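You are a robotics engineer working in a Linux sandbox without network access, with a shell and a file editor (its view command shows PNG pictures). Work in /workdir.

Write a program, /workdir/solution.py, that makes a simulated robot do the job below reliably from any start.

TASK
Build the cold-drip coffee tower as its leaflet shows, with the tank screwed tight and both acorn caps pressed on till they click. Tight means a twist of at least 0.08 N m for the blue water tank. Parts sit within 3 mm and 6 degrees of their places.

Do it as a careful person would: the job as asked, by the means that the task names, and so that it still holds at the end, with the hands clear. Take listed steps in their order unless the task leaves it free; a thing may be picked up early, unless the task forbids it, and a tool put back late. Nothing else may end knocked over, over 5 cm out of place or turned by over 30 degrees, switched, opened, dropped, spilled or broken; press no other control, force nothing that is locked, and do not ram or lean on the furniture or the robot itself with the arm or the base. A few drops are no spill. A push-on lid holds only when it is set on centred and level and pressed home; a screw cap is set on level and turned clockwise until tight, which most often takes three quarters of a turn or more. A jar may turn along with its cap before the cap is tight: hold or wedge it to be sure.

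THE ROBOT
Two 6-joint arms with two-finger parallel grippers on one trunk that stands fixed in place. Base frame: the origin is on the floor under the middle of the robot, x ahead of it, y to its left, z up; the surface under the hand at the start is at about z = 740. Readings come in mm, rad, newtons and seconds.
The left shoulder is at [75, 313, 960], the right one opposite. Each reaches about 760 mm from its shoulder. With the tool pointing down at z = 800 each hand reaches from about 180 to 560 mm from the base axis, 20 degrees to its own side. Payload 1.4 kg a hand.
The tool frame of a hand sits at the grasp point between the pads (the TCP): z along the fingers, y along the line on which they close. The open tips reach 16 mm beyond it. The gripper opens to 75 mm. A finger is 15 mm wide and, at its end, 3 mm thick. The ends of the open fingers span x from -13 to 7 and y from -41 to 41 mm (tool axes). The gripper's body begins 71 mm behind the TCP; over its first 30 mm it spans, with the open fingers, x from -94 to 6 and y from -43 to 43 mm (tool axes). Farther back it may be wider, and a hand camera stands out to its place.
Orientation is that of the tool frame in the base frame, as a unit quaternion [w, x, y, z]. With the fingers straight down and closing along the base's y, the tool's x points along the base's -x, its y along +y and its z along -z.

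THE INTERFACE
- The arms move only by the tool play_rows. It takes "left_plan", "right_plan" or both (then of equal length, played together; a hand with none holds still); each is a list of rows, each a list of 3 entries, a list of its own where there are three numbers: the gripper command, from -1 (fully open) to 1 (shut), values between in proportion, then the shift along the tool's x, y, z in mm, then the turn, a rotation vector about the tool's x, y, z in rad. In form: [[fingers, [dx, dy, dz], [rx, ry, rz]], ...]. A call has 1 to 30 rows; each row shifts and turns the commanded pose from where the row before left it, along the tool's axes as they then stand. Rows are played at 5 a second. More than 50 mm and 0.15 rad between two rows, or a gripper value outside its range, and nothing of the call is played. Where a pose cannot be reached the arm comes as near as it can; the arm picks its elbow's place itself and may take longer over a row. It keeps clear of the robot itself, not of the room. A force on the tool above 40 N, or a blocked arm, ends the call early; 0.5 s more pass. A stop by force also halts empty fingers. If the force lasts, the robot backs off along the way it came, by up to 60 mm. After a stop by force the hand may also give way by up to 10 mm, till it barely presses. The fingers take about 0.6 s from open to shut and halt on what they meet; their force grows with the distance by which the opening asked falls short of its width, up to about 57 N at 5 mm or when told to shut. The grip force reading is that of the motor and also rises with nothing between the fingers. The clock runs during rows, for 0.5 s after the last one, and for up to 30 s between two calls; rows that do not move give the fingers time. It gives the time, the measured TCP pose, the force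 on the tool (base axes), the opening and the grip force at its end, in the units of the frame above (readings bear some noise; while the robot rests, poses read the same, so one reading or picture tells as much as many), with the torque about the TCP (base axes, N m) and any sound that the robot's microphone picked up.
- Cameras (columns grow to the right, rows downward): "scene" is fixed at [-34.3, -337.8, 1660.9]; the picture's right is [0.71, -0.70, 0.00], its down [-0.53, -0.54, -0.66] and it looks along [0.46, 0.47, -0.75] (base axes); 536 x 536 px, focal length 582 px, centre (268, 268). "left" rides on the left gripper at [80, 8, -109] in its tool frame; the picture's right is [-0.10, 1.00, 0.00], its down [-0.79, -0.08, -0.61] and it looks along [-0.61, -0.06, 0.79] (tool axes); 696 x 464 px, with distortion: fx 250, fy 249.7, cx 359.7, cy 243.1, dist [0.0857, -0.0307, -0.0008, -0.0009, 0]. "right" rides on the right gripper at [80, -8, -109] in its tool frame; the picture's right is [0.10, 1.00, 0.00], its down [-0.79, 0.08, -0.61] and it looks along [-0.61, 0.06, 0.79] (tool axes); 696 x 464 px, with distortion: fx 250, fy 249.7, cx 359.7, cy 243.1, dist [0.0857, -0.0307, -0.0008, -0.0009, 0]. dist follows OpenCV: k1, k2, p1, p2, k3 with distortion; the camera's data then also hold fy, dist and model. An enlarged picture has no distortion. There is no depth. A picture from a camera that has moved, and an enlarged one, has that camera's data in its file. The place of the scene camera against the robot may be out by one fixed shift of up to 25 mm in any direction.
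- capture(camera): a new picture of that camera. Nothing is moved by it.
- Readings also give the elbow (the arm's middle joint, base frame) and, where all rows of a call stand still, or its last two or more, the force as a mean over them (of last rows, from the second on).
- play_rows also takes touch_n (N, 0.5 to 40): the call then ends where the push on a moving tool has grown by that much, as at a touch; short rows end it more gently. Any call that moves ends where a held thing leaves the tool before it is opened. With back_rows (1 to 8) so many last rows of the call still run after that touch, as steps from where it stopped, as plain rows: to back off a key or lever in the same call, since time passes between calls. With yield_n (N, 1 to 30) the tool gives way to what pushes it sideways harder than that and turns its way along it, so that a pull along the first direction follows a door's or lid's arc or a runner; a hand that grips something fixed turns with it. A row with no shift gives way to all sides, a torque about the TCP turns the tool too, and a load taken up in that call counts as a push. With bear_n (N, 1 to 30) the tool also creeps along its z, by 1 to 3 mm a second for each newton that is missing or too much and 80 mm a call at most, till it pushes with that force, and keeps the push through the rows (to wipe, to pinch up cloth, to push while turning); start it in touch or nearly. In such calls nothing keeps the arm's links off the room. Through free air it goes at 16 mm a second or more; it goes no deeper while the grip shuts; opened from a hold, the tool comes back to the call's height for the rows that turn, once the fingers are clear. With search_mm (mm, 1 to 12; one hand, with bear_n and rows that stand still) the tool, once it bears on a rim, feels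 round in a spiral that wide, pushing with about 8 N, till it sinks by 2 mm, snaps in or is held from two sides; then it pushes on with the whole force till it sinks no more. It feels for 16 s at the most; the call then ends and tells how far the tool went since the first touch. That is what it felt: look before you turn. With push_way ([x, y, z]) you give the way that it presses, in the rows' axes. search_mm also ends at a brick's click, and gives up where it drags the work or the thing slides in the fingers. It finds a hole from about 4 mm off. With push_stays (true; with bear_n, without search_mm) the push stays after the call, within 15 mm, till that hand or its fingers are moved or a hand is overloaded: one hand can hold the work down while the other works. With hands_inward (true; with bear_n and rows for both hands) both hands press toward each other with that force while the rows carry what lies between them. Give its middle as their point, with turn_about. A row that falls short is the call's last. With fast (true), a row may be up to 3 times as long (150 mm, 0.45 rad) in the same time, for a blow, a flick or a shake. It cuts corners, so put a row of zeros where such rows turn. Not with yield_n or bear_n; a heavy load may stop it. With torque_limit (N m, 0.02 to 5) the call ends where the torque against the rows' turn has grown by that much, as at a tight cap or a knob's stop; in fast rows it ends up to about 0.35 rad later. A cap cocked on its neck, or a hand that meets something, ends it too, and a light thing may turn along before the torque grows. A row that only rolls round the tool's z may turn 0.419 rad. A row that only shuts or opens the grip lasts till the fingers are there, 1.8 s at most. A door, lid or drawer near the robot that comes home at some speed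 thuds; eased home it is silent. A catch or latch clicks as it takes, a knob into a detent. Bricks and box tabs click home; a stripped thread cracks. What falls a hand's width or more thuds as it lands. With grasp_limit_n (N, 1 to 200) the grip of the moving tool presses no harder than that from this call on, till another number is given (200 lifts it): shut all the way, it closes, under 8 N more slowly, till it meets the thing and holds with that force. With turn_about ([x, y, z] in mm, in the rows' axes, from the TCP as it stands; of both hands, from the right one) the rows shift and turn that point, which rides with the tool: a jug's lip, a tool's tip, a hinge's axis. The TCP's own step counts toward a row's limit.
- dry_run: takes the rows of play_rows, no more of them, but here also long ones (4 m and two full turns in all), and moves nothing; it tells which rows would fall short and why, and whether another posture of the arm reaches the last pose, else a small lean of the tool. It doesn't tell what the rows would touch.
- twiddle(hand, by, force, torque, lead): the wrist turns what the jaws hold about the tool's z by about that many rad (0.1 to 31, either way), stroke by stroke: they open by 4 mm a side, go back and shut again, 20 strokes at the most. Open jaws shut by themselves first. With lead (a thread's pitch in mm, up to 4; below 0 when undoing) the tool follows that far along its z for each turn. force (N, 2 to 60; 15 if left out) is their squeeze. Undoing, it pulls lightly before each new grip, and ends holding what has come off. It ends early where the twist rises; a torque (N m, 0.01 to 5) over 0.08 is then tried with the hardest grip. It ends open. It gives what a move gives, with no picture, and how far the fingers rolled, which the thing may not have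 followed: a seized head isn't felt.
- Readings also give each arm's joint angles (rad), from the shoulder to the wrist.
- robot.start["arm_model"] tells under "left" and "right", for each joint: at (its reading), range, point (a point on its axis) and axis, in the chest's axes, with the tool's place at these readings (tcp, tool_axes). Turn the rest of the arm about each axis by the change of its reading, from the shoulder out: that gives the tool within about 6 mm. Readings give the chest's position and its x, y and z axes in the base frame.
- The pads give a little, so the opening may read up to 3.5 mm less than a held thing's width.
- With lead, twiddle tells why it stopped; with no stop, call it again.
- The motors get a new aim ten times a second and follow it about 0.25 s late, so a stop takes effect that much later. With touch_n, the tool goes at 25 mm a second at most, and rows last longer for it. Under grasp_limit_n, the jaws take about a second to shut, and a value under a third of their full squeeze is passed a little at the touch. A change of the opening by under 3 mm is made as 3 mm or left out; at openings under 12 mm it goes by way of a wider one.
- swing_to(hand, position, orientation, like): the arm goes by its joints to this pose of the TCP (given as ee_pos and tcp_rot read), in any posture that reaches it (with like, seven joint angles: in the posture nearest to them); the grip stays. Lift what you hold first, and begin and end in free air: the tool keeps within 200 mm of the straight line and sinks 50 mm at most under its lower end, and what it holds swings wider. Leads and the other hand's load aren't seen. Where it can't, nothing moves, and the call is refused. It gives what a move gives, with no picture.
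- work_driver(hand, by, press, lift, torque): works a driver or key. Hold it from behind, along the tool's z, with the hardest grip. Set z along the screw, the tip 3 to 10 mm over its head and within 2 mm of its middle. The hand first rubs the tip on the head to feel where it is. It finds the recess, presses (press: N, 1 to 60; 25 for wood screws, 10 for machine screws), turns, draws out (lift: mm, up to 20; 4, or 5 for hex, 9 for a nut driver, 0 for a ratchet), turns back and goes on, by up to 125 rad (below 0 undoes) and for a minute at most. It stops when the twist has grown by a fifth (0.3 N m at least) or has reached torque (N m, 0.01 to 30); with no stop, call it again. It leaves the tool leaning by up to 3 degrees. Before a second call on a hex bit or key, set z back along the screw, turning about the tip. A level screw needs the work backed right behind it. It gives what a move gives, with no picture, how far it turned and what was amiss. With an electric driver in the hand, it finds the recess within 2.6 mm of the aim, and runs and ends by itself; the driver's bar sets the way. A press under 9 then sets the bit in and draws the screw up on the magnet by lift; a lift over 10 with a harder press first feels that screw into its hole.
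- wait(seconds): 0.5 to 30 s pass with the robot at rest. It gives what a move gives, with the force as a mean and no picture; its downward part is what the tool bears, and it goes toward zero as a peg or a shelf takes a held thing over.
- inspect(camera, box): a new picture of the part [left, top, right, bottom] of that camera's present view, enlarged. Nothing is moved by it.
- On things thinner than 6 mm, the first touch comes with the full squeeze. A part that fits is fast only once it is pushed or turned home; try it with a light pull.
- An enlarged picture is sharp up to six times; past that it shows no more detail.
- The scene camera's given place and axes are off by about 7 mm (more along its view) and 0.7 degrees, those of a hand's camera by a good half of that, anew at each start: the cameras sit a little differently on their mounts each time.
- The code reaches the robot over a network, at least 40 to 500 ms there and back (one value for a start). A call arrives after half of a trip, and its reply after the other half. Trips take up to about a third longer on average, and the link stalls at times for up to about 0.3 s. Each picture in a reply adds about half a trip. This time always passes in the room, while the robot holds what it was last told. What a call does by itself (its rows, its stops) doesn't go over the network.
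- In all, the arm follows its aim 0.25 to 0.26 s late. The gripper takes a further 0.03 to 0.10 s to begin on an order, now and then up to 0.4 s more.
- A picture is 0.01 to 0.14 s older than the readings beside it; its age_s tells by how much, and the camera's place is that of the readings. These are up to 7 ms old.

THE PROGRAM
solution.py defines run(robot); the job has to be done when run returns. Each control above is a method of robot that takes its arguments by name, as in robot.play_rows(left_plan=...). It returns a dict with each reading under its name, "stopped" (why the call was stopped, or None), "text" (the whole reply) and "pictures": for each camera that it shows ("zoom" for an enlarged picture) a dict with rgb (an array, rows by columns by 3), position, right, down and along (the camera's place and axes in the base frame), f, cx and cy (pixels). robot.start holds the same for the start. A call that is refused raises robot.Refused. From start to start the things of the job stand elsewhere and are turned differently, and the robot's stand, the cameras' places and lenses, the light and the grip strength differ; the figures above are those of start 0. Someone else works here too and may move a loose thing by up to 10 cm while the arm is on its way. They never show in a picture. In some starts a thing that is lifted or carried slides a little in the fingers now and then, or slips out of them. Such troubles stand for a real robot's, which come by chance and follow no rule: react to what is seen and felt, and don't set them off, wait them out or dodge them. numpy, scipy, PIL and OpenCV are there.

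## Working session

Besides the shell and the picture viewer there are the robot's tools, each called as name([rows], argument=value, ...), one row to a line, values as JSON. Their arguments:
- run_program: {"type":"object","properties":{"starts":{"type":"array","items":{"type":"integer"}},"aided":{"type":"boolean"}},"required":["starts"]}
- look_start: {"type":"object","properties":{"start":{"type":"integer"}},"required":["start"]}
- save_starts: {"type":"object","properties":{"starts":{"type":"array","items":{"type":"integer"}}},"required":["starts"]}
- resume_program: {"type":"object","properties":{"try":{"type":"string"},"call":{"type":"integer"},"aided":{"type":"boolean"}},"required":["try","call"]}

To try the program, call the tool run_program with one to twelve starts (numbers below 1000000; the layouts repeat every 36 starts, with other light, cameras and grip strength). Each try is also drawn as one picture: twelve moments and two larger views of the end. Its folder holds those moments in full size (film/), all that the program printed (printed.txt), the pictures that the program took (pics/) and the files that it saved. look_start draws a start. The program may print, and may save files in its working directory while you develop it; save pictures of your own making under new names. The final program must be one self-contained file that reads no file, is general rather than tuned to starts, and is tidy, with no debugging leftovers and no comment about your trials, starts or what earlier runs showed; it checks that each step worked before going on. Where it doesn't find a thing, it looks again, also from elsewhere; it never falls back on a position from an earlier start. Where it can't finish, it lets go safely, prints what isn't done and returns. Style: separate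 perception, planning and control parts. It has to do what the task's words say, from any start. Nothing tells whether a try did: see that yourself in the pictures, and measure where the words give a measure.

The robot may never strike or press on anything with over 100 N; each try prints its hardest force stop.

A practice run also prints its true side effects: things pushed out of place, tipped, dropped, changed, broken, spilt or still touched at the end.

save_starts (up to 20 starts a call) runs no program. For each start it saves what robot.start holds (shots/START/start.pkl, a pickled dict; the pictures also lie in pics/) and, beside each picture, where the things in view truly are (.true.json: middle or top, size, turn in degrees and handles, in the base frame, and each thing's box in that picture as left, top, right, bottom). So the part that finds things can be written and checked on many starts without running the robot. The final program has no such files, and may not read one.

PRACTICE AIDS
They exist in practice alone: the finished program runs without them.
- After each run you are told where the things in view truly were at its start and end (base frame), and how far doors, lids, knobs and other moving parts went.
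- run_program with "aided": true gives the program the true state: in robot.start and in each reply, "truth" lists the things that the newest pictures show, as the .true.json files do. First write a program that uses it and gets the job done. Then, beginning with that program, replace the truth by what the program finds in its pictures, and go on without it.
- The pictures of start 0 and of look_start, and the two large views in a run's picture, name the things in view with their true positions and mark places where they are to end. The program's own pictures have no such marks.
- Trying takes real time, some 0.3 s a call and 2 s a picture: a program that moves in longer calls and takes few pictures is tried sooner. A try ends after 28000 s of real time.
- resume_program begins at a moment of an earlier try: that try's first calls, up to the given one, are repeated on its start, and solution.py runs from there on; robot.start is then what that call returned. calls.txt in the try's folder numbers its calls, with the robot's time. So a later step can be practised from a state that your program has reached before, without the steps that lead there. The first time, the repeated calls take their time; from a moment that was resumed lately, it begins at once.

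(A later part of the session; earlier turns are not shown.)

run_program(starts=[181,182,183,185,186,187,188,189,191,192,195,196])

```text
start 181: the program ran to its end; ended at 1725 s after 1285 calls; force stops 0; side effects: none; picture: runs/105_start181/film.png
truly, at the start (base frame, mm): tower base middle [503.0, 230.0, 753.0], turned -105.0 degrees; cork pad middle [362.0, 632.0, 756.0], turned -111.0 degrees; small carafe middle [327.0, 485.0, 770.0], turned -96.0 degrees; carafe funnel middle [343.0, 410.0, 750.0], turned -106.0 degrees; two-pin post middle [606.0, 33.0, 809.0], turned -88.0 degrees; two-pin post middle [608.0, -27.0, 809.0], turned -88.0 degrees; round-hole shelf middle [478.0, 450.0, 757.0], turned -89.0 degrees; brass collar middle [342.0, 318.0, 747.0], turned -107.0 degrees; amber brew cup middle [362.0, 221.0, 770.0], turned -79.0 degrees; stemmed filter middle [321.0, 148.0, 765.0], turned -82.0 degrees; drip dish middle [364.0, 64.0, 747.0], turned -84.0 degrees; socket post middle [609.0, -87.0, 798.0], turned -88.0 degrees; socket post middle [611.0, -147.0, 798.0], turned -88.0 degrees; square-hole shelf middle [571.0, 452.0, 757.0], turned -89.0 degrees; drip valve middle [498.0, 5.0, 772.0], turned -106.0 degrees; tank lid middle [350.0, -197.0, 752.0], turned -66.0 degrees
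truly, at the end (base frame, mm): tower base middle [503.0, 230.0, 753.0], turned -105.0 degrees; cork pad middle [503.0, 229.0, 754.0], turned 180.0 degrees; small carafe middle [503.0, 230.0, 789.0], turned -141.0 degrees; carafe funnel middle [503.0, 229.0, 821.0], turned -138.0 degrees; two-pin post middle [520.0, 292.0, 813.0], turned -57.0 degrees; two-pin post middle [486.0, 169.0, 813.0], turned -80.0 degrees; round-hole shelf middle [503.0, 230.0, 855.0], turned -106.0 degrees; brass collar middle [504.0, 230.0, 860.0], turned -116.0 degrees; amber brew cup middle [504.0, 229.0, 874.0], turned -76.0 degrees; stemmed filter middle [504.0, 229.0, 873.0], turned -55.0 degrees; drip dish middle [503.0, 229.0, 905.0], turned -56.0 degrees; socket post middle [521.0, 292.0, 912.0], turned -20.0 degrees; socket post middle [486.0, 169.0, 912.0], turned -51.0 degrees; square-hole shelf middle [503.0, 230.0, 951.0], turned -106.0 degrees; drip valve middle [503.0, 230.0, 948.0], turned -105.0 degrees; tank lid middle [503.0, 231.0, 1029.0], turned -16.0 degrees
The tower is built.

start 182: the program ran to its end; ended at 1858 s after 1321 calls; force stops 0; side effects: none; picture: runs/105_start182/film.png
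truly, at the start (base frame, mm): tower base middle [538.0, 176.0, 753.0], turned -119.0 degrees; cork pad middle [409.0, 579.0, 756.0], turned -118.0 degrees; small carafe middle [396.0, 490.0, 770.0], turned -115.0 degrees; carafe funnel middle [356.0, 390.0, 750.0], turned -74.0 degrees; two-pin post middle [646.0, 20.0, 809.0], turned -93.0 degrees; two-pin post middle [642.0, -40.0, 809.0], turned -93.0 degrees; round-hole shelf middle [500.0, 432.0, 757.0], turned -84.0 degrees; brass collar middle [365.0, 308.0, 747.0], turned -86.0 degrees; amber brew cup middle [378.0, 223.0, 770.0], turned -78.0 degrees; stemmed filter middle [381.0, 151.0, 765.0], turned -115.0 degrees; drip dish middle [391.0, 43.0, 747.0], turned -66.0 degrees; socket post middle [639.0, -100.0, 798.0], turned -93.0 degrees; socket post middle [636.0, -160.0, 798.0], turned -93.0 degrees; square-hole shelf middle [593.0, 442.0, 757.0], turned -84.0 degrees; drip valve middle [494.0, 2.0, 772.0], turned -85.0 degrees; tank lid middle [335.0, -105.0, 752.0], turned -118.0 degrees
truly, at the end (base frame, mm): tower base middle [538.0, 176.0, 753.0], turned -120.0 degrees; cork pad middle [538.0, 176.0, 754.0], turned -164.0 degrees; small carafe middle [538.0, 176.0, 789.0], turned -162.0 degrees; carafe funnel middle [538.0, 176.0, 821.0], turned -97.0 degrees; two-pin post middle [570.0, 232.0, 813.0], turned -84.0 degrees; two-pin post middle [506.0, 121.0, 813.0], turned -71.0 degrees; round-hole shelf middle [538.0, 176.0, 855.0], turned -120.0 degrees; brass collar middle [538.0, 175.0, 860.0], turned -97.0 degrees; amber brew cup middle [539.0, 175.0, 874.0], turned -78.0 degrees; stemmed filter middle [538.0, 175.0, 873.0], turned -103.0 degrees; drip dish middle [539.0, 176.0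, 905.0], turned -42.0 degrees; socket post middle [570.0, 232.0, 912.0], turned -47.0 degrees; socket post middle [506.0, 121.0, 912.0], turned -59.0 degrees; square-hole shelf middle [538.0, 176.0, 951.0], turned -120.0 degrees; drip valve middle [538.0, 176.0, 948.0], turned -30.0 degrees; tank lid middle [538.0, 177.0, 1029.0], turned -70.0 degrees
Trying again: the carafe isn't where it should be.
The tower is built.

start 183: the program ran to its end; ended at 1838 s after 1298 calls; force stops 0; side effects: none; picture: runs/105_start183/film.png
truly, at the start (base frame, mm): tower base middle [563.0, 222.0, 753.0], turned -119.0 degrees; cork pad middle [386.0, 603.0, 756.0], turned -63.0 degrees; small carafe middle [374.0, 494.0, 770.0], turned -104.0 degrees; carafe funnel middle [383.0, 406.0, 750.0], turned -90.0 degrees; two-pin post middle [586.0, 18.0, 809.0], turned -62.0 degrees; two-pin post middle [614.0, -35.0, 809.0], turned -62.0 degrees; round-hole shelf middle [508.0, 527.0, 757.0], turned -114.0 degrees; brass collar middle [421.0, 326.0, 747.0], turned -104.0 degrees; amber brew cup middle [362.0, 208.0, 770.0], turned -75.0 degrees; stemmed filter middle [439.0, 139.0, 765.0], turned -107.0 degrees; drip dish middle [376.0, 35.0, 747.0], turned -83.0 degrees; socket post middle [642.0, -88.0, 798.0], turned -62.0 degrees; socket post middle [670.0, -141.0, 798.0], turned -62.0 degrees; square-hole shelf middle [593.0, 489.0, 757.0], turned -114.0 degrees; drip valve middle [461.0, 42.0, 772.0], turned -76.0 degrees; tank lid middle [367.0, -136.0, 752.0], turned -112.0 degrees
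truly, at the end (base frame, mm): tower base middle [563.0, 222.0, 753.0], turned -119.0 degrees; cork pad middle [564.0, 222.0, 754.0], turned -99.0 degrees; small carafe middle [564.0, 221.0, 789.0], turned -151.0 degrees; carafe funnel middle [563.0, 221.0, 821.0], turned -113.0 degrees; two-pin post middle [532.0, 166.0, 813.0], turned -57.0 degrees; round-hole shelf middle [563.0, 222.0, 855.0], turned -119.0 degrees; brass collar middle [564.0, 222.0, 860.0], turned -115.0 degrees; amber brew cup middle [564.0, 223.0, 874.0], turned -70.0 degrees; stemmed filter middle [565.0, 223.0, 873.0], turned -93.0 degrees; drip dish middle [563.0, 223.0, 905.0], turned -56.0 degrees; socket post middle [595.0, 278.0, 912.0], turned -11.0 degrees; socket post middle [532.0, 166.0, 912.0], turned -22.0 degrees; square-hole shelf middle [563.0, 222.0, 951.0], turned -119.0 degrees; drip valve middle [563.0, 222.0, 948.0], turned -29.0 degrees; tank lid middle [563.0, 222.0, 1029.0], turned -63.0 degrees; acorn cap middle [595.0, 278.0, 966.0], turned -79.0 degrees
The tower is built.

start 185: the program ran to its end; ended at 2242 s after 1281 calls; force stops 0; side effects: none; picture: runs/105_start185/film.png
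truly, at the start (base frame, mm): tower base middle [552.0, 235.0, 753.0], turned -78.0 degrees; cork pad middle [356.0, 594.0, 756.0], turned -108.0 degrees; small carafe middle [394.0, 483.0, 770.0], turned -100.0 degrees; carafe funnel middle [449.0, 393.0, 750.0], turned -89.0 degrees; two-pin post middle [682.0, 43.0, 809.0], turned -85.0 degrees; two-pin post middle [687.0, -17.0, 809.0], turned -85.0 degrees; round-hole shelf middle [525.0, 450.0, 757.0], turned -86.0 degrees; brass collar middle [379.0, 313.0, 747.0], turned -118.0 degrees; amber brew cup middle [411.0, 201.0, 770.0], turned -98.0 degrees; stemmed filter middle [328.0, 148.0, 765.0], turned -55.0 degrees; drip dish middle [377.0, 66.0, 747.0], turned -85.0 degrees; socket post middle [692.0, -77.0, 798.0], turned -85.0 degrees; socket post middle [697.0, -136.0, 798.0], turned -85.0 degrees; square-hole shelf middle [618.0, 456.0, 757.0], turned -86.0 degrees; drip valve middle [471.0, 19.0, 772.0], turned -78.0 degrees; tank lid middle [498.0, -181.0, 752.0], turned -84.0 degrees
truly, at the end (base frame, mm): tower base middle [552.0, 235.0, 753.0], turned -78.0 degrees; cork pad middle [552.0, 235.0, 754.0], turned -151.0 degrees; small carafe middle [552.0, 235.0, 789.0], turned -130.0 degrees; carafe funnel middle [552.0, 235.0, 821.0], turned -108.0 degrees; two-pin post middle [539.0, 298.0, 813.0], turned -67.0 degrees; two-pin post middle [564.0, 173.0, 813.0], turned -91.0 degrees; round-hole shelf middle [552.0, 235.0, 855.0], turned -79.0 degrees; brass collar middle [552.0, 235.0, 860.0], turned -124.0 degrees; amber brew cup middle [552.0, 236.0, 874.0], turned -93.0 degrees; stemmed filter middle [553.0, 236.0, 873.0], turned -25.0 degrees; drip dish middle [552.0, 236.0,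 905.0], turned -56.0 degrees; socket post middle [539.0, 299.0, 912.0], turned -54.0 degrees; socket post middle [564.0, 173.0, 912.0], turned -73.0 degrees; square-hole shelf middle [551.0, 236.0, 951.0], turned -79.0 degrees; drip valve middle [551.0, 236.0, 948.0], turned -78.0 degrees; tank lid middle [551.0, 236.0, 1029.0], turned -42.0 degrees
The tower is built.

start 186: the program ran to its end; ended at 1779 s after 1362 calls; force stops 0; side effects: none; picture: runs/105_start186/film.png
truly, at the start (base frame, mm): tower base middle [548.0, 207.0, 753.0], turned -61.0 degrees; cork pad middle [420.0, 632.0, 756.0], turned -70.0 degrees; small carafe middle [408.0, 483.0, 770.0], turned -111.0 degrees; carafe funnel middle [413.0, 402.0, 750.0], turned -69.0 degrees; two-pin post middle [661.0, -11.0, 809.0], turned -113.0 degrees; two-pin post middle [638.0, -66.0, 809.0], turned -113.0 degrees; round-hole shelf middle [508.0, 450.0, 757.0], turned -94.0 degrees; brass collar middle [366.0, 307.0, 747.0], turned -108.0 degrees; amber brew cup middle [416.0, 208.0, 770.0], turned -90.0 degrees; stemmed filter middle [409.0, 145.0, 765.0], turned -76.0 degrees; drip dish middle [330.0, 41.0, 747.0], turned -115.0 degrees; socket post middle [614.0, -121.0, 798.0], turned -113.0 degrees; socket post middle [591.0, -177.0, 798.0], turned -113.0 degrees; square-hole shelf middle [601.0, 444.0, 757.0], turned -94.0 degrees; drip valve middle [494.0, -19.0, 772.0], turned -94.0 degrees; tank lid middle [403.0, -206.0, 752.0], turned -103.0 degrees
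truly, at the end (base frame, mm): tower base middle [548.0, 207.0, 753.0], turned -61.0 degrees; cork pad middle [548.0, 207.0, 754.0], turned -154.0 degrees; small carafe middle [548.0, 206.0, 789.0], turned -148.0 degrees; carafe funnel middle [548.0, 206.0, 821.0], turned -105.0 degrees; two-pin post middle [518.0, 263.0, 813.0], turned -85.0 degrees; two-pin post middle [579.0, 151.0, 813.0], turned -112.0 degrees; round-hole shelf middle [549.0, 207.0, 855.0], turned 118.0 degrees; brass collar middle [549.0, 206.0, 860.0], turned -121.0 degrees; amber brew cup middle [549.0, 206.0, 874.0], turned -92.0 degrees; stemmed filter middle [549.0, 207.0, 873.0], turned -65.0 degrees; drip dish middle [549.0, 207.0, 905.0], turned -81.0 degrees; socket post middle [518.0, 263.0, 912.0], turned -51.0 degrees; socket post middle [579.0, 150.0, 912.0], turned -50.0 degrees; square-hole shelf middle [548.0, 207.0, 951.0], turned -62.0 degrees; drip valve middle [549.0, 208.0, 948.0], turned -61.0 degrees; tank lid middle [549.0, 207.0, 1029.0], turned -56.0 degrees
Trying again: the funnel isn't where it should be.
The tower is built.

start 187: the program ran to its end; ended at 1798 s after 1312 calls; force stops 0; side effects: none; picture: runs/105_start187/film.png
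truly, at the start (base frame, mm): tower base middle [497.0, 172.0, 753.0], turned -111.0 degrees; cork pad middle [337.0, 599.0, 756.0], turned -117.0 degrees; small carafe middle [374.0, 479.0, 770.0], turned -104.0 degrees; carafe funnel middle [451.0, 457.0, 750.0], turned -83.0 degrees; two-pin post middle [569.0, 23.0, 809.0], turned -87.0 degrees; two-pin post middle [572.0, -36.0, 809.0], turned -87.0 degrees; round-hole shelf middle [543.0, 473.0, 757.0], turned -104.0 degrees; brass collar middle [373.0, 334.0, 747.0], turned -101.0 degrees; amber brew cup middle [363.0, 198.0, 770.0], turned -92.0 degrees; stemmed filter middle [375.0, 135.0, 765.0], turned -90.0 degrees; drip dish middle [340.0, 54.0, 747.0], turned -111.0 degrees; socket post middle [575.0, -96.0, 798.0], turned -87.0 degrees; socket post middle [578.0, -156.0, 798.0], turned -87.0 degrees; square-hole shelf middle [633.0, 451.0, 757.0], turned -104.0 degrees; drip valve middle [481.0, 22.0, 772.0], turned -87.0 degrees; tank lid middle [382.0, -101.0, 752.0], turned -97.0 degrees
truly, at the end (base frame, mm): tower base middle [497.0, 172.0, 753.0], turned -111.0 degrees; cork pad middle [498.0, 172.0, 754.0], turned -156.0 degrees; small carafe middle [497.0, 172.0, 789.0], turned -155.0 degrees; carafe funnel middle [497.0, 173.0, 821.0], turned -121.0 degrees; two-pin post middle [520.0, 232.0, 813.0], turned -64.0 degrees; two-pin post middle [474.0, 113.0, 813.0], turned -87.0 degrees; round-hole shelf middle [497.0, 173.0, 855.0], turned -111.0 degrees; brass collar middle [497.0, 172.0, 860.0], turned -128.0 degrees; amber brew cup middle [497.0, 173.0, 874.0], turned -95.0 degrees; stemmed filter middle [498.0, 173.0, 873.0], turned -81.0 degrees; drip dish middle [498.0, 172.0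, 905.0], turned -90.0 degrees; socket post middle [521.0, 232.0, 912.0], turned -64.0 degrees; socket post middle [473.0, 113.0, 912.0], turned -99.0 degrees; square-hole shelf middle [497.0, 173.0, 951.0], turned -112.0 degrees; drip valve middle [497.0, 173.0, 948.0], turned -111.0 degrees; tank lid middle [498.0, 173.0, 1029.0], turned -65.0 degrees
Trying again: the acorn cap isn't where it should be.
The tower is built.

start 188: the program ran to its end; ended at 1820 s after 1307 calls; force stops 0; side effects: none; picture: runs/105_start188/film.png
truly, at the start (base frame, mm): tower base middle [494.0, 203.0, 753.0], turned -108.0 degrees; cork pad middle [337.0, 610.0, 756.0], turned -89.0 degrees; small carafe middle [329.0, 480.0, 770.0], turned -82.0 degrees; carafe funnel middle [446.0, 365.0, 750.0], turned -111.0 degrees; two-pin post middle [601.0, 20.0, 809.0], turned -92.0 degrees; two-pin post middle [599.0, -40.0, 809.0], turned -92.0 degrees; round-hole shelf middle [489.0, 508.0, 757.0], turned -100.0 degrees; brass collar middle [365.0, 328.0, 747.0], turned -75.0 degrees; amber brew cup middle [355.0, 217.0, 770.0], turned -85.0 degrees; stemmed filter middle [358.0, 129.0, 765.0], turned -75.0 degrees; drip dish middle [356.0, 57.0, 747.0], turned -118.0 degrees; socket post middle [597.0, -100.0, 798.0], turned -92.0 degrees; socket post middle [594.0, -160.0, 798.0], turned -92.0 degrees; square-hole shelf middle [580.0, 492.0, 757.0], turned -100.0 degrees; drip valve middle [505.0, 53.0, 772.0], turned -111.0 degrees; tank lid middle [425.0, -206.0, 752.0], turned -122.0 degrees
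truly, at the end (base frame, mm): tower base middle [494.0, 203.0, 753.0], turned -108.0 degrees; cork pad middle [495.0, 204.0, 754.0], turned -112.0 degrees; small carafe middle [494.0, 203.0, 789.0], turned -130.0 degrees; carafe funnel middle [494.0, 202.0, 821.0], turned -135.0 degrees; two-pin post middle [514.0, 264.0, 813.0], turned -63.0 degrees; two-pin post middle [474.0, 143.0, 813.0], turned -83.0 degrees; round-hole shelf middle [494.0, 204.0, 855.0], turned -108.0 degrees; brass collar middle [495.0, 204.0, 860.0], turned -99.0 degrees; amber brew cup middle [495.0, 204.0, 874.0], turned -86.0 degrees; stemmed filter middle [495.0, 205.0, 873.0], turned -63.0 degrees; drip dish middle [495.0, 204.0, 905.0], turned -94.0 degrees; socket post middle [515.0, 265.0, 912.0], turned -35.0 degrees; socket post middle [474.0, 143.0, 912.0], turned -103.0 degrees; square-hole shelf middle [494.0, 204.0, 951.0], turned -109.0 degrees; drip valve middle [494.0, 204.0, 948.0], turned -108.0 degrees; tank lid middle [494.0, 205.0, 1029.0], turned -88.0 degrees
Trying again: the lid isn't where it should be.
The tower is built.

start 189: the program ran to its end; ended at 1976 s after 1230 calls; force stops 0; side effects: none; picture: runs/105_start189/film.png
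truly, at the start (base frame, mm): tower base middle [489.0, 217.0, 753.0], turned -82.0 degrees; cork pad middle [384.0, 612.0, 756.0], turned -79.0 degrees; small carafe middle [400.0, 477.0, 770.0], turned -79.0 degrees; carafe funnel middle [483.0, 356.0, 750.0], turned -90.0 degrees; two-pin post middle [642.0, 77.0, 809.0], turned -93.0 degrees; two-pin post middle [639.0, 17.0, 809.0], turned -93.0 degrees; round-hole shelf middle [508.0, 489.0, 757.0], turned -102.0 degrees; brass collar middle [358.0, 303.0, 747.0], turned -87.0 degrees; amber brew cup middle [362.0, 217.0, 770.0], turned -83.0 degrees; stemmed filter middle [351.0, 151.0, 765.0], turned -80.0 degrees; drip dish middle [413.0, 49.0, 747.0], turned -119.0 degrees; socket post middle [636.0, -43.0, 798.0], turned -93.0 degrees; socket post middle [633.0, -103.0, 798.0], turned -93.0 degrees; square-hole shelf middle [599.0, 470.0, 757.0], turned -102.0 degrees; drip valve middle [493.0, 63.0, 772.0], turned -89.0 degrees; tank lid middle [512.0, -198.0, 752.0], turned -110.0 degrees
truly, at the end (base frame, mm): tower base middle [489.0, 218.0, 753.0], turned -82.0 degrees; cork pad middle [489.0, 218.0, 754.0], turned -88.0 degrees; small carafe middle [490.0, 217.0, 789.0], turned -113.0 degrees; carafe funnel middle [489.0, 217.0, 821.0], turned -100.0 degrees; two-pin post middle [480.0, 281.0, 813.0], turned -85.0 degrees; two-pin post middle [497.0, 154.0, 813.0], turned -80.0 degrees; round-hole shelf middle [488.0, 218.0, 855.0], turned 98.0 degrees; brass collar middle [488.0, 217.0, 860.0], turned -86.0 degrees; amber brew cup middle [488.0, 217.0, 874.0], turned -69.0 degrees; stemmed filter middle [488.0, 218.0, 873.0], turned -55.0 degrees; drip dish middle [488.0, 217.0, 905.0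], turned -93.0 degrees; socket post middle [480.0, 281.0, 912.0], turned -71.0 degrees; socket post middle [497.0, 154.0, 912.0], turned -47.0 degrees; square-hole shelf middle [488.0, 218.0, 951.0], turned 97.0 degrees; drip valve middle [488.0, 218.0, 948.0], turned -80.0 degrees; tank lid middle [489.0, 218.0, 1029.0], turned -72.0 degrees
The tower is built.

start 191: the program ran to its end; ended at 2140 s after 1265 calls; force stops 0; side effects: none; picture: runs/105_start191/film.png
truly, at the start (base frame, mm): tower base middle [489.0, 236.0, 753.0], turned -80.0 degrees; cork pad middle [335.0, 590.0, 756.0], turned -102.0 degrees; small carafe middle [411.0, 484.0, 770.0], turned -107.0 degrees; carafe funnel middle [447.0, 376.0, 750.0], turned -91.0 degrees; two-pin post middle [639.0, 146.0, 809.0], turned -93.0 degrees; two-pin post middle [636.0, 86.0, 809.0], turned -93.0 degrees; round-hole shelf middle [532.0, 468.0, 757.0], turned -100.0 degrees; brass collar middle [330.0, 331.0, 747.0], turned -103.0 degrees; amber brew cup middle [363.0, 213.0, 770.0], turned -105.0 degrees; stemmed filter middle [375.0, 134.0, 765.0], turned -86.0 degrees; drip dish middle [395.0, 37.0, 747.0], turned -99.0 degrees; socket post middle [633.0, 27.0, 798.0], turned -93.0 degrees; socket post middle [629.0, -33.0, 798.0], turned -93.0 degrees; square-hole shelf middle [624.0, 451.0, 757.0], turned -100.0 degrees; drip valve middle [487.0, 66.0, 772.0], turned -98.0 degrees; tank lid middle [421.0, -220.0, 752.0], turned -102.0 degrees
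truly, at the end (base frame, mm): tower base middle [489.0, 236.0, 753.0], turned -80.0 degrees; cork pad middle [489.0, 236.0, 754.0], turned -132.0 degrees; small carafe middle [490.0, 236.0, 789.0], turned -138.0 degrees; carafe funnel middle [490.0, 235.0, 821.0], turned -112.0 degrees; two-pin post middle [479.0, 299.0, 813.0], turned -71.0 degrees; two-pin post middle [500.0, 173.0, 813.0], turned -93.0 degrees; round-hole shelf middle [490.0, 236.0, 855.0], turned 100.0 degrees; brass collar middle [490.0, 236.0, 860.0], turned -130.0 degrees; amber brew cup middle [490.0, 235.0, 874.0], turned -107.0 degrees; stemmed filter middle [490.0, 234.0, 873.0], turned -84.0 degrees; drip dish middle [490.0, 234.0, 905.0], turned -78.0 degrees; socket post middle [479.0, 299.0, 912.0], turned -68.0 degrees; socket post middle [500.0, 172.0, 912.0], turned -77.0 degrees; square-hole shelf middle [489.0, 236.0, 951.0], turned -81.0 degrees; drip valve middle [489.0, 236.0, 948.0], turned -79.0 degrees; tank lid middle [490.0, 236.0, 1029.0], turned -51.0 degrees
The tower is built.

start 192: the program ran to its end; ended at 1801 s after 1340 calls; force stops 0; side effects: none; picture: runs/105_start192/film.png
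truly, at the start (base frame, mm): tower base middle [554.0, 170.0, 753.0], turned -77.0 degrees; cork pad middle [507.0, 628.0, 756.0], turned -85.0 degrees; small carafe middle [387.0, 476.0, 770.0], turned -88.0 degrees; carafe funnel middle [385.0, 405.0, 750.0], turned -94.0 degrees; two-pin post middle [671.0, 31.0, 809.0], turned -73.0 degrees; two-pin post middle [689.0, -26.0, 809.0], turned -73.0 degrees; round-hole shelf middle [500.0, 428.0, 757.0], turned -78.0 degrees; brass collar middle [382.0, 328.0, 747.0], turned -82.0 degrees; amber brew cup middle [343.0, 197.0, 770.0], turned -97.0 degrees; stemmed filter middle [408.0, 163.0, 765.0], turned -89.0 degrees; drip dish middle [382.0, 50.0, 747.0], turned -106.0 degrees; socket post middle [706.0, -84.0, 798.0], turned -73.0 degrees; socket post middle [723.0, -141.0, 798.0], turned -73.0 degrees; square-hole shelf middle [591.0, 448.0, 757.0], turned -78.0 degrees; drip valve middle [498.0, 0.0, 772.0], turned -97.0 degrees; tank lid middle [505.0, -196.0, 752.0], turned -109.0 degrees
truly, at the end (base frame, mm): tower base middle [554.0, 170.0, 753.0], turned -77.0 degrees; cork pad middle [554.0, 170.0, 754.0], turned 175.0 degrees; small carafe middle [553.0, 170.0, 789.0], turned -129.0 degrees; carafe funnel middle [553.0, 170.0, 821.0], turned -134.0 degrees; two-pin post middle [540.0, 233.0, 813.0], turned -51.0 degrees; two-pin post middle [568.0, 108.0, 813.0], turned -91.0 degrees; round-hole shelf middle [554.0, 170.0, 855.0], turned 103.0 degrees; brass collar middle [554.0, 170.0, 860.0], turned -115.0 degrees; amber brew cup middle [554.0, 170.0, 874.0], turned -101.0 degrees; stemmed filter middle [555.0, 170.0, 873.0], turned -82.0 degrees; drip dish middle [554.0, 170.0, 905.0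], turned -87.0 degrees; socket post middle [540.0, 233.0, 912.0], turned -63.0 degrees; socket post middle [568.0, 108.0, 912.0], turned -39.0 degrees; square-hole shelf middle [554.0, 171.0, 951.0], turned -78.0 degrees; drip valve middle [554.0, 171.0, 948.0], turned -77.0 degrees; tank lid middle [555.0, 172.0, 1029.0], turned -77.0 degrees
Trying again: the left arm stopped: stopped in row 8 (left hand): the held thing left the tool; the commanded 
The tower is built.

start 195: the program ran to its end; ended at 2054 s after 1301 calls; force stops 0; side effects: none; picture: runs/105_start195/film.png
truly, at the start (base frame, mm): tower base middle [518.0, 222.0, 753.0], turned -86.0 degrees; cork pad middle [412.0, 625.0, 756.0], turned -64.0 degrees; small carafe middle [345.0, 494.0, 770.0], turned -80.0 degrees; carafe funnel middle [357.0, 407.0, 750.0], turned -83.0 degrees; two-pin post middle [674.0, 37.0, 809.0], turned -96.0 degrees; two-pin post middle [668.0, -22.0, 809.0], turned -96.0 degrees; round-hole shelf middle [503.0, 417.0, 757.0], turned -58.0 degrees; brass collar middle [381.0, 324.0, 747.0], turned -80.0 degrees; amber brew cup middle [348.0, 221.0, 770.0], turned -118.0 degrees; stemmed filter middle [407.0, 145.0, 765.0], turned -112.0 degrees; drip dish middle [374.0, 61.0, 747.0], turned -68.0 degrees; socket post middle [662.0, -82.0, 798.0], turned -96.0 degrees; socket post middle [656.0, -142.0, 798.0], turned -96.0 degrees; square-hole shelf middle [581.0, 467.0, 757.0], turned -58.0 degrees; drip valve middle [502.0, 63.0, 772.0], turned -100.0 degrees; tank lid middle [456.0, -189.0, 752.0], turned -67.0 degrees
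truly, at the end (base frame, mm): tower base middle [518.0, 222.0, 753.0], turned -86.0 degrees; cork pad middle [517.0, 223.0, 754.0], turned -163.0 degrees; small carafe middle [518.0, 222.0, 789.0], turned -118.0 degrees; carafe funnel middle [518.0, 223.0, 821.0], turned -108.0 degrees; two-pin post middle [514.0, 286.0, 813.0], turned -75.0 degrees; two-pin post middle [521.0, 158.0, 813.0], turned -87.0 degrees; round-hole shelf middle [518.0, 223.0, 855.0], turned -87.0 degrees; brass collar middle [518.0, 223.0, 860.0], turned -83.0 degrees; amber brew cup middle [518.0, 224.0, 874.0], turned -109.0 degrees; stemmed filter middle [519.0, 223.0, 873.0], turned -91.0 degrees; drip dish middle [519.0, 224.0, 905.0], turned -35.0 degrees; socket post middle [514.0, 286.0, 912.0], turned -33.0 degrees; socket post middle [521.0, 158.0, 912.0], turned -58.0 degrees; square-hole shelf middle [517.0, 222.0, 951.0], turned -87.0 degrees; drip valve middle [518.0, 223.0, 948.0], turned -87.0 degrees; tank lid middle [518.0, 223.0, 1029.0], turned -21.0 degrees
The tower is built.

start 196: the program ran to its end; ended at 1798 s after 1377 calls; force stops 0; side effects: none; picture: runs/105_start196/film.png
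truly, at the start (base frame, mm): tower base middle [550.0, 194.0, 753.0], turned -92.0 degrees; cork pad middle [489.0, 622.0, 756.0], turned -104.0 degrees; small carafe middle [360.0, 509.0, 770.0], turned -105.0 degrees; carafe funnel middle [369.0, 425.0, 750.0], turned -84.0 degrees; two-pin post middle [647.0, 9.0, 809.0], turned -83.0 degrees; two-pin post middle [655.0, -51.0, 809.0], turned -83.0 degrees; round-hole shelf middle [480.0, 490.0, 757.0], turned -97.0 degrees; brass collar middle [396.0, 311.0, 747.0], turned -57.0 degrees; amber brew cup middle [443.0, 169.0, 770.0], turned -85.0 degrees; stemmed filter middle [317.0, 205.0, 765.0], turned -73.0 degrees; drip dish middle [355.0, 64.0, 747.0], turned -105.0 degrees; socket post middle [663.0, -110.0, 798.0], turned -83.0 degrees; socket post middle [670.0, -170.0, 798.0], turned -83.0 degrees; square-hole shelf middle [573.0, 478.0, 757.0], turned -97.0 degrees; drip valve middle [493.0, -9.0, 772.0], turned -83.0 degrees; tank lid middle [340.0, -165.0, 752.0], turned -56.0 degrees
truly, at the end (base frame, mm): tower base middle [550.0, 194.0, 753.0], turned -92.0 degrees; cork pad middle [550.0, 193.0, 754.0], turned -111.0 degrees; small carafe middle [550.0, 194.0, 789.0], turned -151.0 degrees; carafe funnel middle [550.0, 193.0, 821.0], turned -115.0 degrees; two-pin post middle [553.0, 258.0, 813.0], turned -63.0 degrees; two-pin post middle [548.0, 130.0, 813.0], turned -46.0 degrees; round-hole shelf middle [550.0, 193.0, 855.0], turned -92.0 degrees; brass collar middle [550.0, 194.0, 860.0], turned -65.0 degrees; amber brew cup middle [550.0, 193.0, 874.0], turned -70.0 degrees; stemmed filter middle [551.0, 192.0, 873.0], turned -59.0 degrees; drip dish middle [551.0, 193.0, 905.0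], turned -79.0 degrees; socket post middle [553.0, 258.0, 912.0], turned -42.0 degrees; socket post middle [547.0, 130.0, 912.0], turned -55.0 degrees; square-hole shelf middle [550.0, 194.0, 951.0], turned -93.0 degrees; drip valve middle [550.0, 194.0, 948.0], turned -93.0 degrees; tank lid middle [550.0, 195.0, 1029.0], turned -4.0 degrees
Trying again: the carafe isn't where it should be.
The tower is built.
```

```bash
cd /workdir && head -c 1200 dev/tanks.py; echo ----; head -c 900 dev/caps.py; echo ----; python3 dev/tanks.py runs/105_* 2>&1 | cut -c1-220 | head -30; python3 dev/caps.py runs/105_* 2>&1 | cut -c1-200 | head -30
```

```text
import sys,glob,re; sys.path.insert(0,'/workdir/dev')
import lib0,numpy as np
thrown={'023_start7':871,'023_start13':902,'023_start14':935,'023_start17':809,'051_start13':863,'053_start52':877,'053_start54':971,'053_start46':864}
rows=[]
for pat in sys.argv[1:]:
  for d in sorted(glob.glob('/workdir/runs/'+pat+'*')):
    n=d.split('/')[-1];txt=open(d+'/out.txt').read()
    if "STEP ('tank'" not in txt: continue
    txt=txt[txt.index("STEP ('tank'"):]; txt=txt.split("FAIL")[0].split("STEP ('lid")[0]
    hs=[float(m.split()[-1]) for m in re.findall(r'off seat \[([^\]]*)\]',txt)]; hs=[h for h in hs if h<7.5]
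    sh=re.findall(r'shut left ([\d.]+) tilt (\d+)',txt)
    L=lib0.load(d);idx=[i for i,e in enumerate(L) if e['name']=='play_rows' and e['tag'] and 'screw_tight' in e['tag']['where'] and i<=thrown.get(n,1e9)]
    if not idx: continue
    op=[i for i in idx if L[i]['tag']['where'][-2]=='open']
    q=np.array([L[i]['r']['left_joint angles'] for i in idx]);z=np.array([L[i]['r']['left_ee_pos'][2] for i in idx])
    T=L[idx[0]]['r']['truth'];g=lambda s:next(t for t in T if s in t['name'])
    dt=np.median([L[i]['r']['time_s']-L[i-1]['r']['time_s']-0.2*len(L[i]['kw']['left_plan'])-0.5 ----
import re,glob,sys
for f in sorted(glob.glob('/workdir/runs/%s_*/out.txt'%sys.argv[1])):
    p=0;o=[]
    for l in open(f):
        if l.startswith('STEP'): p='acorn' in l; o+=['|']*p
        m=re.search(r'off seat \[(.*?)\]',l)
        if p and m: o.append(m.group(1).split()[2])
        if p and l.startswith('   press'): o.append('P'+''.join(l.split()[1:3]))
    print(f.split('/')[-2],*o)
----
```

View /workdir/runs/105_start192/film.png

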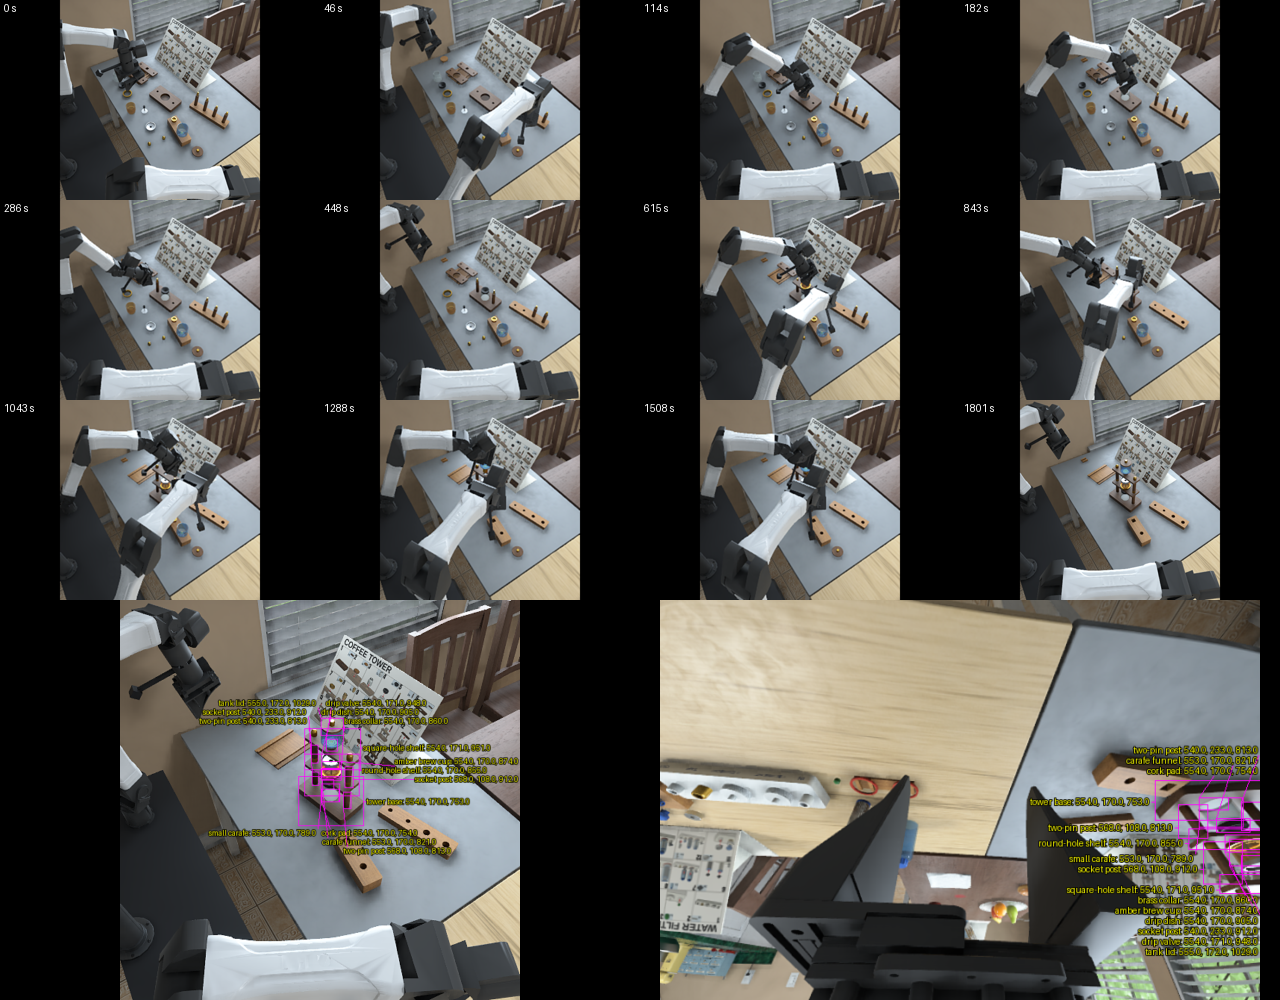

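```bash
cd /workdir && python3 dev/caps.py 105 | cut -c1-200; grep -n -i -E "press|stroke|tight|wind" runs/105_start181/out.txt | head -30 | cut -c1-200
```

```text
105_start181 | 30.8 14.2 7.1 5.3 2.3 PTrue15 0.3 | 24.9 16. 3.8 1.3 PTrue15 0.6
105_start182 | 36. 14.4 11.9 2.5 PTrue15 0.3 | 35.7 13.3 8.9 4.4 1.4 PTrue15 0.4
105_start183 | 34.4 15.9 2.6 PTrue15 0.4 | 37.3 12.6 4.4 1.9 PTrue18 0.6
105_start185 | 36.4 15.7 1.8 PTrue15 0.3 | 33.8 14. 9.6 2.1 PTrue18 0.2
105_start186 | 33.1 16.4 10.7 2.7 PTrue15 0.3 | 31.2 14.5 12.4 1.1 PTrue15 0.3
105_start187 | 34.5 15.4 3.7 2.3 PTrue15 0.4 | | 32. 11.9 1.2 PTrue18 0.3
105_start188 | 32.3 14.1 8.7 1.4 PTrue15 0.3 | 28.2 16.2 3.4 1.6 PTrue12 0.4
105_start189 | 33.5 15.6 2.1 PTrue15 0.5 | 27.3 14.1 3.9 2.6 PTrue18 0.5
105_start191 | 32.9 16.5 2. PTrue18 0.5 | 35.2 14.3 12.6 2.5 PTrue12 0.4
105_start192 | 34.5 11.3 1.3 PTrue15 0.1 | 40.2 15.4 0.9 PTrue18 0.1
105_start195 | 33.2 13.4 1.6 PTrue12 0.5 | 36.7 13.1 12.3 2.4 PTrue15 0.7
105_start196 | 35.6 16.1 11.7 4.3 1.3 PTrue12 0.4 | 33.9 13.5 9.8 3.8 1.9 PTrue15 0.9 | -0. PFalse30 0.2 | 0.3 PFalse30 0.3
212:   press True 15 N {'snap'} 1.1,0.1,-1.5 1.3,-0.1,-2.1 0.5,-0.7,-2.7 0.0,-0.2,-3.2
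229:   press True 15 N {'snap'} -0.6,-0.1,-0.8 -0.8,0.6,-1.4 -0.9,0.5,-1.9 -0.8,0.2,-2.4
```

```bash
cd /workdir && cat dev/harness.py | head -150 | cut -c1-260
```

```text
# appended to the program in development
import sys, os, pickle, time, traceback
sys.path.insert(0, '/workdir/dev')
import lib0
cv2.setNumThreads(1)
np.set_printoptions(precision=1, suppress=True, linewidth=220)
DEV = dict(n=0, calls=0, t=0.0)
class Rec(lib0.Rec):
    def _put(s, name, kw, r):
        DEV['calls'] += name != 'start'; DEV['t'] = r.get('time_s', DEV['t'])
        if r.get('truth'): DEV['truth'] = r['truth']
        extra = [l for l in r.get('text', '').split('\n') if l and not l.startswith(('left', 'right', 'chest', 'time', 'head'))]
        if name not in ('inspect', 'start', 'capture') and (extra or r.get('stopped')): print('   TEXT', DEV['calls'], r.get('stopped'), extra)
        super()._put(name, kw, r)
def overlay(view, outlines):
    im = np.ascontiguousarray(view.image[..., ::-1])
    for o in outlines:
        if o.view is view:
            for a, k in zip(o.project()[0], o.matches()):
                if np.all(np.abs(a) < 5000): cv2.circle(im, (int(a[0]*16), int(a[1]*16)), 14, (0,255,0) if k else (0,0,255), -1, cv2.LINE_AA, 4)
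    return im[::-1, ::-1]
def six(T): return np.r_[T[:3, 3], rotvec(T) / DEG]
def dump(obj, name):
    import types
    mod = sys.modules.setdefault('sol', types.ModuleType('sol'))
    for k, v in list(globals().items()):
        if isinstance(v, type) and v.__module__ in (__name__, 'sol'): v.__module__ = 'sol'; setattr(mod, k, v)
    class P(pickle.Pickler):
        def persistent_id(s, o):
            if isinstance(o, (Lathe, Plate)): return next((k for k, v in SHAPES.items() if v is o), None)
    with open(name, 'wb') as f: P(f).dump(obj)
def undump(name):
    class U(pickle.Unpickler):
        def persistent_load(s, k): return SHAPES[k]
        def find_class(s, m, n): return globals()[n] if m == 'sol' else super().find_class(m, n)
    return U(open(name, 'rb')).load()
def wrap(cls, name):
    def deco(f):
        old = getattr(cls, name); setattr(cls, name, lambda *a, **k: f(old, *a, **k))
    return deco
@wrap(Eyes, 'close_up')
def _(old, self, *a, **k):
    v = old(self, *a, **k); DEV.setdefault('views', []).append((v, DEV['calls'])); return v
@wrap(Eyes, 'look')
def _(old, self, hands, points, groups, *a, **k):
    DEV['n'] += 1; DEV['views'] = []; t = time.process_time(); thing = groups[-1][-1]; before = thing.pose
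    dump((self.scene, hands, points, groups), 'L/%03d.pkl' % DEV['n'])
    fit = old(self, hands, points, groups, *a, **k)
    line = '  look %d c%d t%.0f cpu%.1f %s sup %.2f moved %s' % (DEV['n'], DEV['calls'], DEV['t'], time.process_time() - t, thing.name[:7], fit.support(thing), np.r_[thing.position - before[:3, 3], rotvec(thing.pose @ inverse(before)) / DEG])
    if len(groups) > 1:
        line += ' tower ' + ' '.join('%d' % (100 * fit.support(b)) for b in groups[0])
        if DEV.get('step'): line += ' off seat %s tilt %.1f' % (thing.position - self.scene.seat(*DEV['step'])[0][:3, 3], tilt_of(thing.pose) / DEG) + (' yaw %.1f' % (wrapped(yaw_of(thing.pose) - yaw_of(self.scene.seat(*VALVE)[0]), np.pi / 2) / DEG) if thing.n
    line += ' hand ' + ' '.join('%.1f' % norm(h.deviation) for h in hands)
    print(line)
    cv2.imwrite('L/%03d.jpg' % DEV['n'], np.hstack([cv2.resize(overlay(v, fit.outlines), (696, 464)) for v, _ in DEV['views']]))
    pickle.dump([(c, v.nominal_focal, v.centre) for v, c in DEV['views']], open('L/%03d.views' % DEV['n'], 'wb'))
    return fit
@wrap(Arm, 'steer')
def _(old, self, tool, point, *a, **k):
    c = DEV['calls']; r = old(self, tool, point, *a, **k)
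    print('   steer', DEV['calls'] - c, r, apply(self.hand.pose, point) - apply(tool, point), 'rot', rotvec(self.hand.pose @ inverse(tool)) / DEG); return r
@wrap(Arm, 'lower')
def _(old, self, tool, point, *a, **k):
    c = DEV['calls']; DEV['trail'] = []; r = old(self, tool, point, *a, **k)
    print('   lower', DEV['calls'] - c, r, ' '.join('%.1f,%.1f,%.1f' % tuple(-m) for m in DEV['trail'] + [self.miss(tool, point)]), 'rot', rotvec(self.hand.pose @ inverse(tool)) / DEG); return r
@wrap(Arm, 'correction')
def _(old, self, shift, point, tool):
    DEV.setdefault('trail', []).append(self.miss(tool, point)); return old(self, shift, point, tool)
@wrap(Builder, 'stroke')
def _(old, self, arm, tank, valve):
    DEV['tw'] = []; DEV['trail'] = []; h = self.scene.height(tank, TANK); head = lambda: (heading_of(arm.hand.pose) - bearing(arm.hand.name, tank.position)) / DEG; h0 = head(); r = None
    try: r = old(self, arm, tank, valve); return r
    finally: print('   twists c%d height %.2f head %.0f..%.0f' % (DEV['calls'], h, h0, head()), *DEV['tw'], r, *self.sounds, '\n    off', ' '.join('%.1f,%.1f,%.1f' % tuple(-m) for m in DEV['trail']))
@wrap(Builder, 'wind')
def _(old, self, arm):
    r = old(self, arm); DEV['tw'].append('w%.1f' % (r / DEG)); return r
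@wrap(Builder, 'look_at_tower')
def _(old, self, arm, thing, step, *a):
    DEV['step'] = VALVE if len(self.scene.held_by(arm.hand)) > 1 else step; return old(self, arm, thing, step, *a)
@wrap(Arm, 'trace')
def _(old, self, tools, pace):
    old(self, tools, pace)
    if DEV.get('step') in (VALVE, TANK): print('   trace', len(tools), -self.miss(tools[-1], PINCH), 'rot', rotvec(self.hand.pose @ inverse(tools[-1])) / DEG)
@wrap(Arm, 'twist')
def _(old, self):
    r = old(self); s, b = (truth('square'), truth('base')) if 'truth' in DEV else (None, None)
    DEV['tw'].append('%.0f' % (100 * r) + ('/%d' % ((s['yaw'] - b['yaw'] + 90) % 180 - 90) if s and b else '')); return r
@wrap(Builder, 'build')
def _(old, self, step):
    DEV['step'] = step; print('STEP', step)
    try: r = old(self, step)
    except Exception: fail(); raise
    checkpoint(self, STEPS.index(step)); return r
@wrap(Builder, 'survey')
def _(old, self):
    try: r = old(self)
    except Exception: fail(); raise
    checkpoint(self, 'survey'); return r
@wrap(Builder, 'press_home')
def _(old, self, arm, *a, **k):
    DEV['trail'] = []; r = old(self, arm, *a, **k)
    print('   press', bool(self.sounds), 3 * len(DEV['trail']), 'N', self.sounds, ' '.join('%.1f,%.1f,%.1f' % tuple(-m) for m in DEV['trail'][1:])); return r
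@wrap(Arm, 'call')
def _(old, self, *a, **k):
    self.robot.tag = dict(h=self.hand.name, before=self.command, where=[f.name for f in traceback.extract_stack()[-14:] if f.name not in ('_', '<lambda>')]); return old(self, *a, **k)
@wrap(Arm, 'shut')
def _(old, self, *a, **k):
    p = self.hand.pose; r = old(self, *a, **k); T = self.hand.pose
    print('   shut', self.hand.name, self.hand.opening, 'tilt %.0f head %.0f' % (np.arccos(-T[2,2]) / DEG, np.arctan2(T[1,2], T[0,2]) / DEG), 'hand moved', six(inverse(p) @ T)); return r
def begin(robot, state=None):
    sys.stdout = open('out.txt', 'w', buffering=1); os.makedirs('L', exist_ok=True)
    robot = Rec(robot); B = Builder(robot)
    if state:
        scene, arms, _, B.stood_at = undump(state); B.hands = scene.hands; B.scene = B.eyes.scene = scene
        for n, arm in B.arms.items():
            arm.hand, arm.hands = B.hands[n], list(B.hands.values()); arm.command, arm.jaws, arm.in_step = arms[n]
        B.to_do = [s for s in STEPS if s not in scene.tower]
    return B
def checkpoint(B, name):
    dump((B.scene, {n: (a.command, a.jaws, a.in_step) for n, a in B.arms.items()}, None, B.stood_at), 'L/state_%s.pkl' % name); print('CHECKPOINT', name, 'call', DEV['calls'], 't', DEV['t'], 'cpu %.0f' % time.process_time(), 'rss', __import__('resource').getru
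def fail():
    e = sys.exc_info()[1]; print('FAIL', repr(e), [(f.name, f.lineno) for f in traceback.extract_tb(e.__traceback__) if f.name not in ('_', '<lambda>')])
def begin_at(robot, run, look, call, hand='left', jaws=1.0):
    robot.start['pictures'] = {h: robot.capture(camera=h)['pictures'][h] for h in HANDS}
    B = begin(robot); L = lib0.load('/workdir/runs/' + run)
    scene = undump('/workdir/runs/%s/L/%03d.pkl' % (run, look))[0]; B.hands = scene.hands; B.scene = B.eyes.scene = scene
    for n, arm in B.arms.items():
        arm.hand, arm.hands = B.hands[n], list(B.hands.values()); arm.hand.read(robot.start)
        arm.command = next((e['tag']['before'] for e in L[call + 1:] if e['name'] != 'inspect' and e['tag']['h'] == n), arm.hand.joints)
    B.arms[hand].jaws = jaws
    return B
def truth(name): return next((t for t in DEV['truth'] if name in t['name']), None)
def _old_hand(self, d):
    vars(self).update(d)
    if np.ndim(self.stand) == 2: self.stand = np.r_[self.stand[:3, 3], rotvec(self.stand)]
Hand.__setstate__ = _old_hand
```

```bash
cd /workdir && grep -n -E "STEP|TEXT|FAIL|Trying|press|twists" runs/105_start196/out.txt | sed -n '18,80p' | cut -c1-230; for r in runs/105_*; do echo $r $(grep -c twists $r/out.txt) $(grep twists $r/out.txt | tail -1 | cut -c1-150); done
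```

```text
227:   TEXT 750 None ['heard: snap']
228:   press True 12 N {'snap'} 1.8,-0.1,-1.1 -0.6,-0.7,-2.3 -0.7,-0.8,-3.2
232:STEP ('acorn cap', -1)
246:   TEXT 795 None ['heard: snap']
247:   press True 15 N {'snap'} -0.8,0.5,-0.9 -1.8,0.6,-1.8 -3.1,0.9,-3.0 -3.9,0.6,-4.2
251:STEP ('valve', 0)
272:STEP ('tank', 0)
286:   twists c885 height 4.55 head 4..-46 20 20 24 False 
298:   twists c911 height 4.37 head 47..-47 12 3 -2 -1 False 
310:   twists c936 height 4.06 head 48..-47 4 9 14 1 False 
322:   twists c963 height 3.63 head 47..-47 11 6 4 14 False 
332:   twists c988 height 3.32 head 47..-47 13 16 8 16 False 
344:   twists c1015 height 2.97 head 48..-47 12 13 7 13 False 
356:   twists c1044 height 2.52 head 47..-47 12 0 15 1 False 
366:   twists c1069 height 2.05 head 47..-47 10 12 15 9 False 
378:   twists c1095 height 1.76 head 48..-47 7 11 9 1 False 
390:   twists c1122 height 1.55 head 47..-47 20 12 4 13 False 
402:   twists c1151 height 1.03 head 47..-47 12 6 8 9 False 
425:   twists c1213 height 0.64 head 47..-47 w-0.3 11 w-0.2 4 w-0.2 3 w-0.3 7 w0.0 11 w-0.1 13 w-0.2 14 w-0.5 17 w-0.5 27 w-0.6 34 w-0.5 33 False 
440:   TEXT 1259 None ['heard: pop']
442:   TEXT 1262 None ['heard: snap']
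443:   twists c1263 height 0.35 head 46..6 w0.0 22 w0.1 24 w0.1 24 w0.2 28 w0.6 21 w8.1 True snap pop 
449:STEP ('acorn cap', 1)
453:   press False 30 N set() -0.8,-0.0,-0.8 -0.5,1.3,-1.7 -0.9,0.6,-2.6 -2.4,1.4,-3.7 -3.2,1.3,-5.3 -3.3,0.5,-5.9 -4.8,0.8,-8.6 -5.1,1.7,-11.0 -6.0,1.4,-15.3
457:STEP ('acorn cap', -1)
461:   press False 30 N set() 0.1,0.2,-0.9 -0.4,-0.4,-2.0 -0.8,-0.4,-2.3 -2.0,-0.1,-3.8 -2.4,0.7,-5.4 -2.9,0.9,-6.3 -4.1,1.3,-8.9 -4.3,1.4,-14.4 -4.3,1.5,-16.1
465:STEP ('lid', 0)
runs/105_start181 13 twists c1229 height 0.06 head 45..-0 w-0.4 23 w-0.4 27 w-0.3 27 w-0.3 26 w-0.2 35 w4.1 51 w8.8 True
runs/105_start182 13 twists c1267 height 0.11 head 46..7 w-0.1 14 w-0.1 18 w0.1 30 w0.2 29 w2.5 44 w8.5 True
runs/105_start183 13 twists c1241 height 0.01 head 47..-1 w-0.1 35 w-0.0 35 w0.0 42 w0.0 39 w0.1 40 w1.1 60 w8.7 True
runs/105_start185 13 twists c1227 height 0.31 head 46..2 w-0.0 15 w-0.1 7 w-0.0 7 w0.4 15 w0.6 18 w5.0 42 w9.4 True
runs/105_start186 13 twists c1309 height 0.45 head 46..1 w0.3 12 w0.4 17 w0.5 7 w0.3 13 w0.3 27 w3.6 39 w8.1 True
runs/105_start187 13 twists c1260 height 0.10 head 47..5 w-0.2 17 w-0.2 22 w-0.2 27 w-0.1 25 w0.8 41 w8.4 True
runs/105_start188 13 twists c1206 height 0.18 head 46..4 w-0.2 10 w-0.2 14 w-0.2 16 w-0.1 23 w0.1 23 w7.1 True
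runs/105_start189 13 twists c1173 height 0.11 head 45..3 w-0.7 29 w-0.6 34 w-0.3 38 w-0.2 44 w0.0 40 w7.2 True
runs/105_start191 13 twists c1215 height 0.31 head 45..-1 w-0.6 18 w-0.5 21 w-0.5 22 w-0.3 27 w-0.3 25 w4.3 40 w8.9 True
runs/105_start192 13 twists c1285 height 0.44 head 46..-3 w-0.8 17 w-0.6 15 w-0.5 18 w-0.5 19 w-0.4 31 w1.2 40 w7.6 True
runs/105_start195 13 twists c1247 height 0.20 head 45..-5 w-0.3 5 w-0.2 -0 w-0.2 1 w-0.2 6 w-0.2 15 w0.9 18 w7.4 True
runs/105_start196 13 twists c1263 height 0.35 head 46..6 w0.0 22 w0.1 24 w0.1 24 w0.2 28 w0.6 21 w8.1 True snap pop
```

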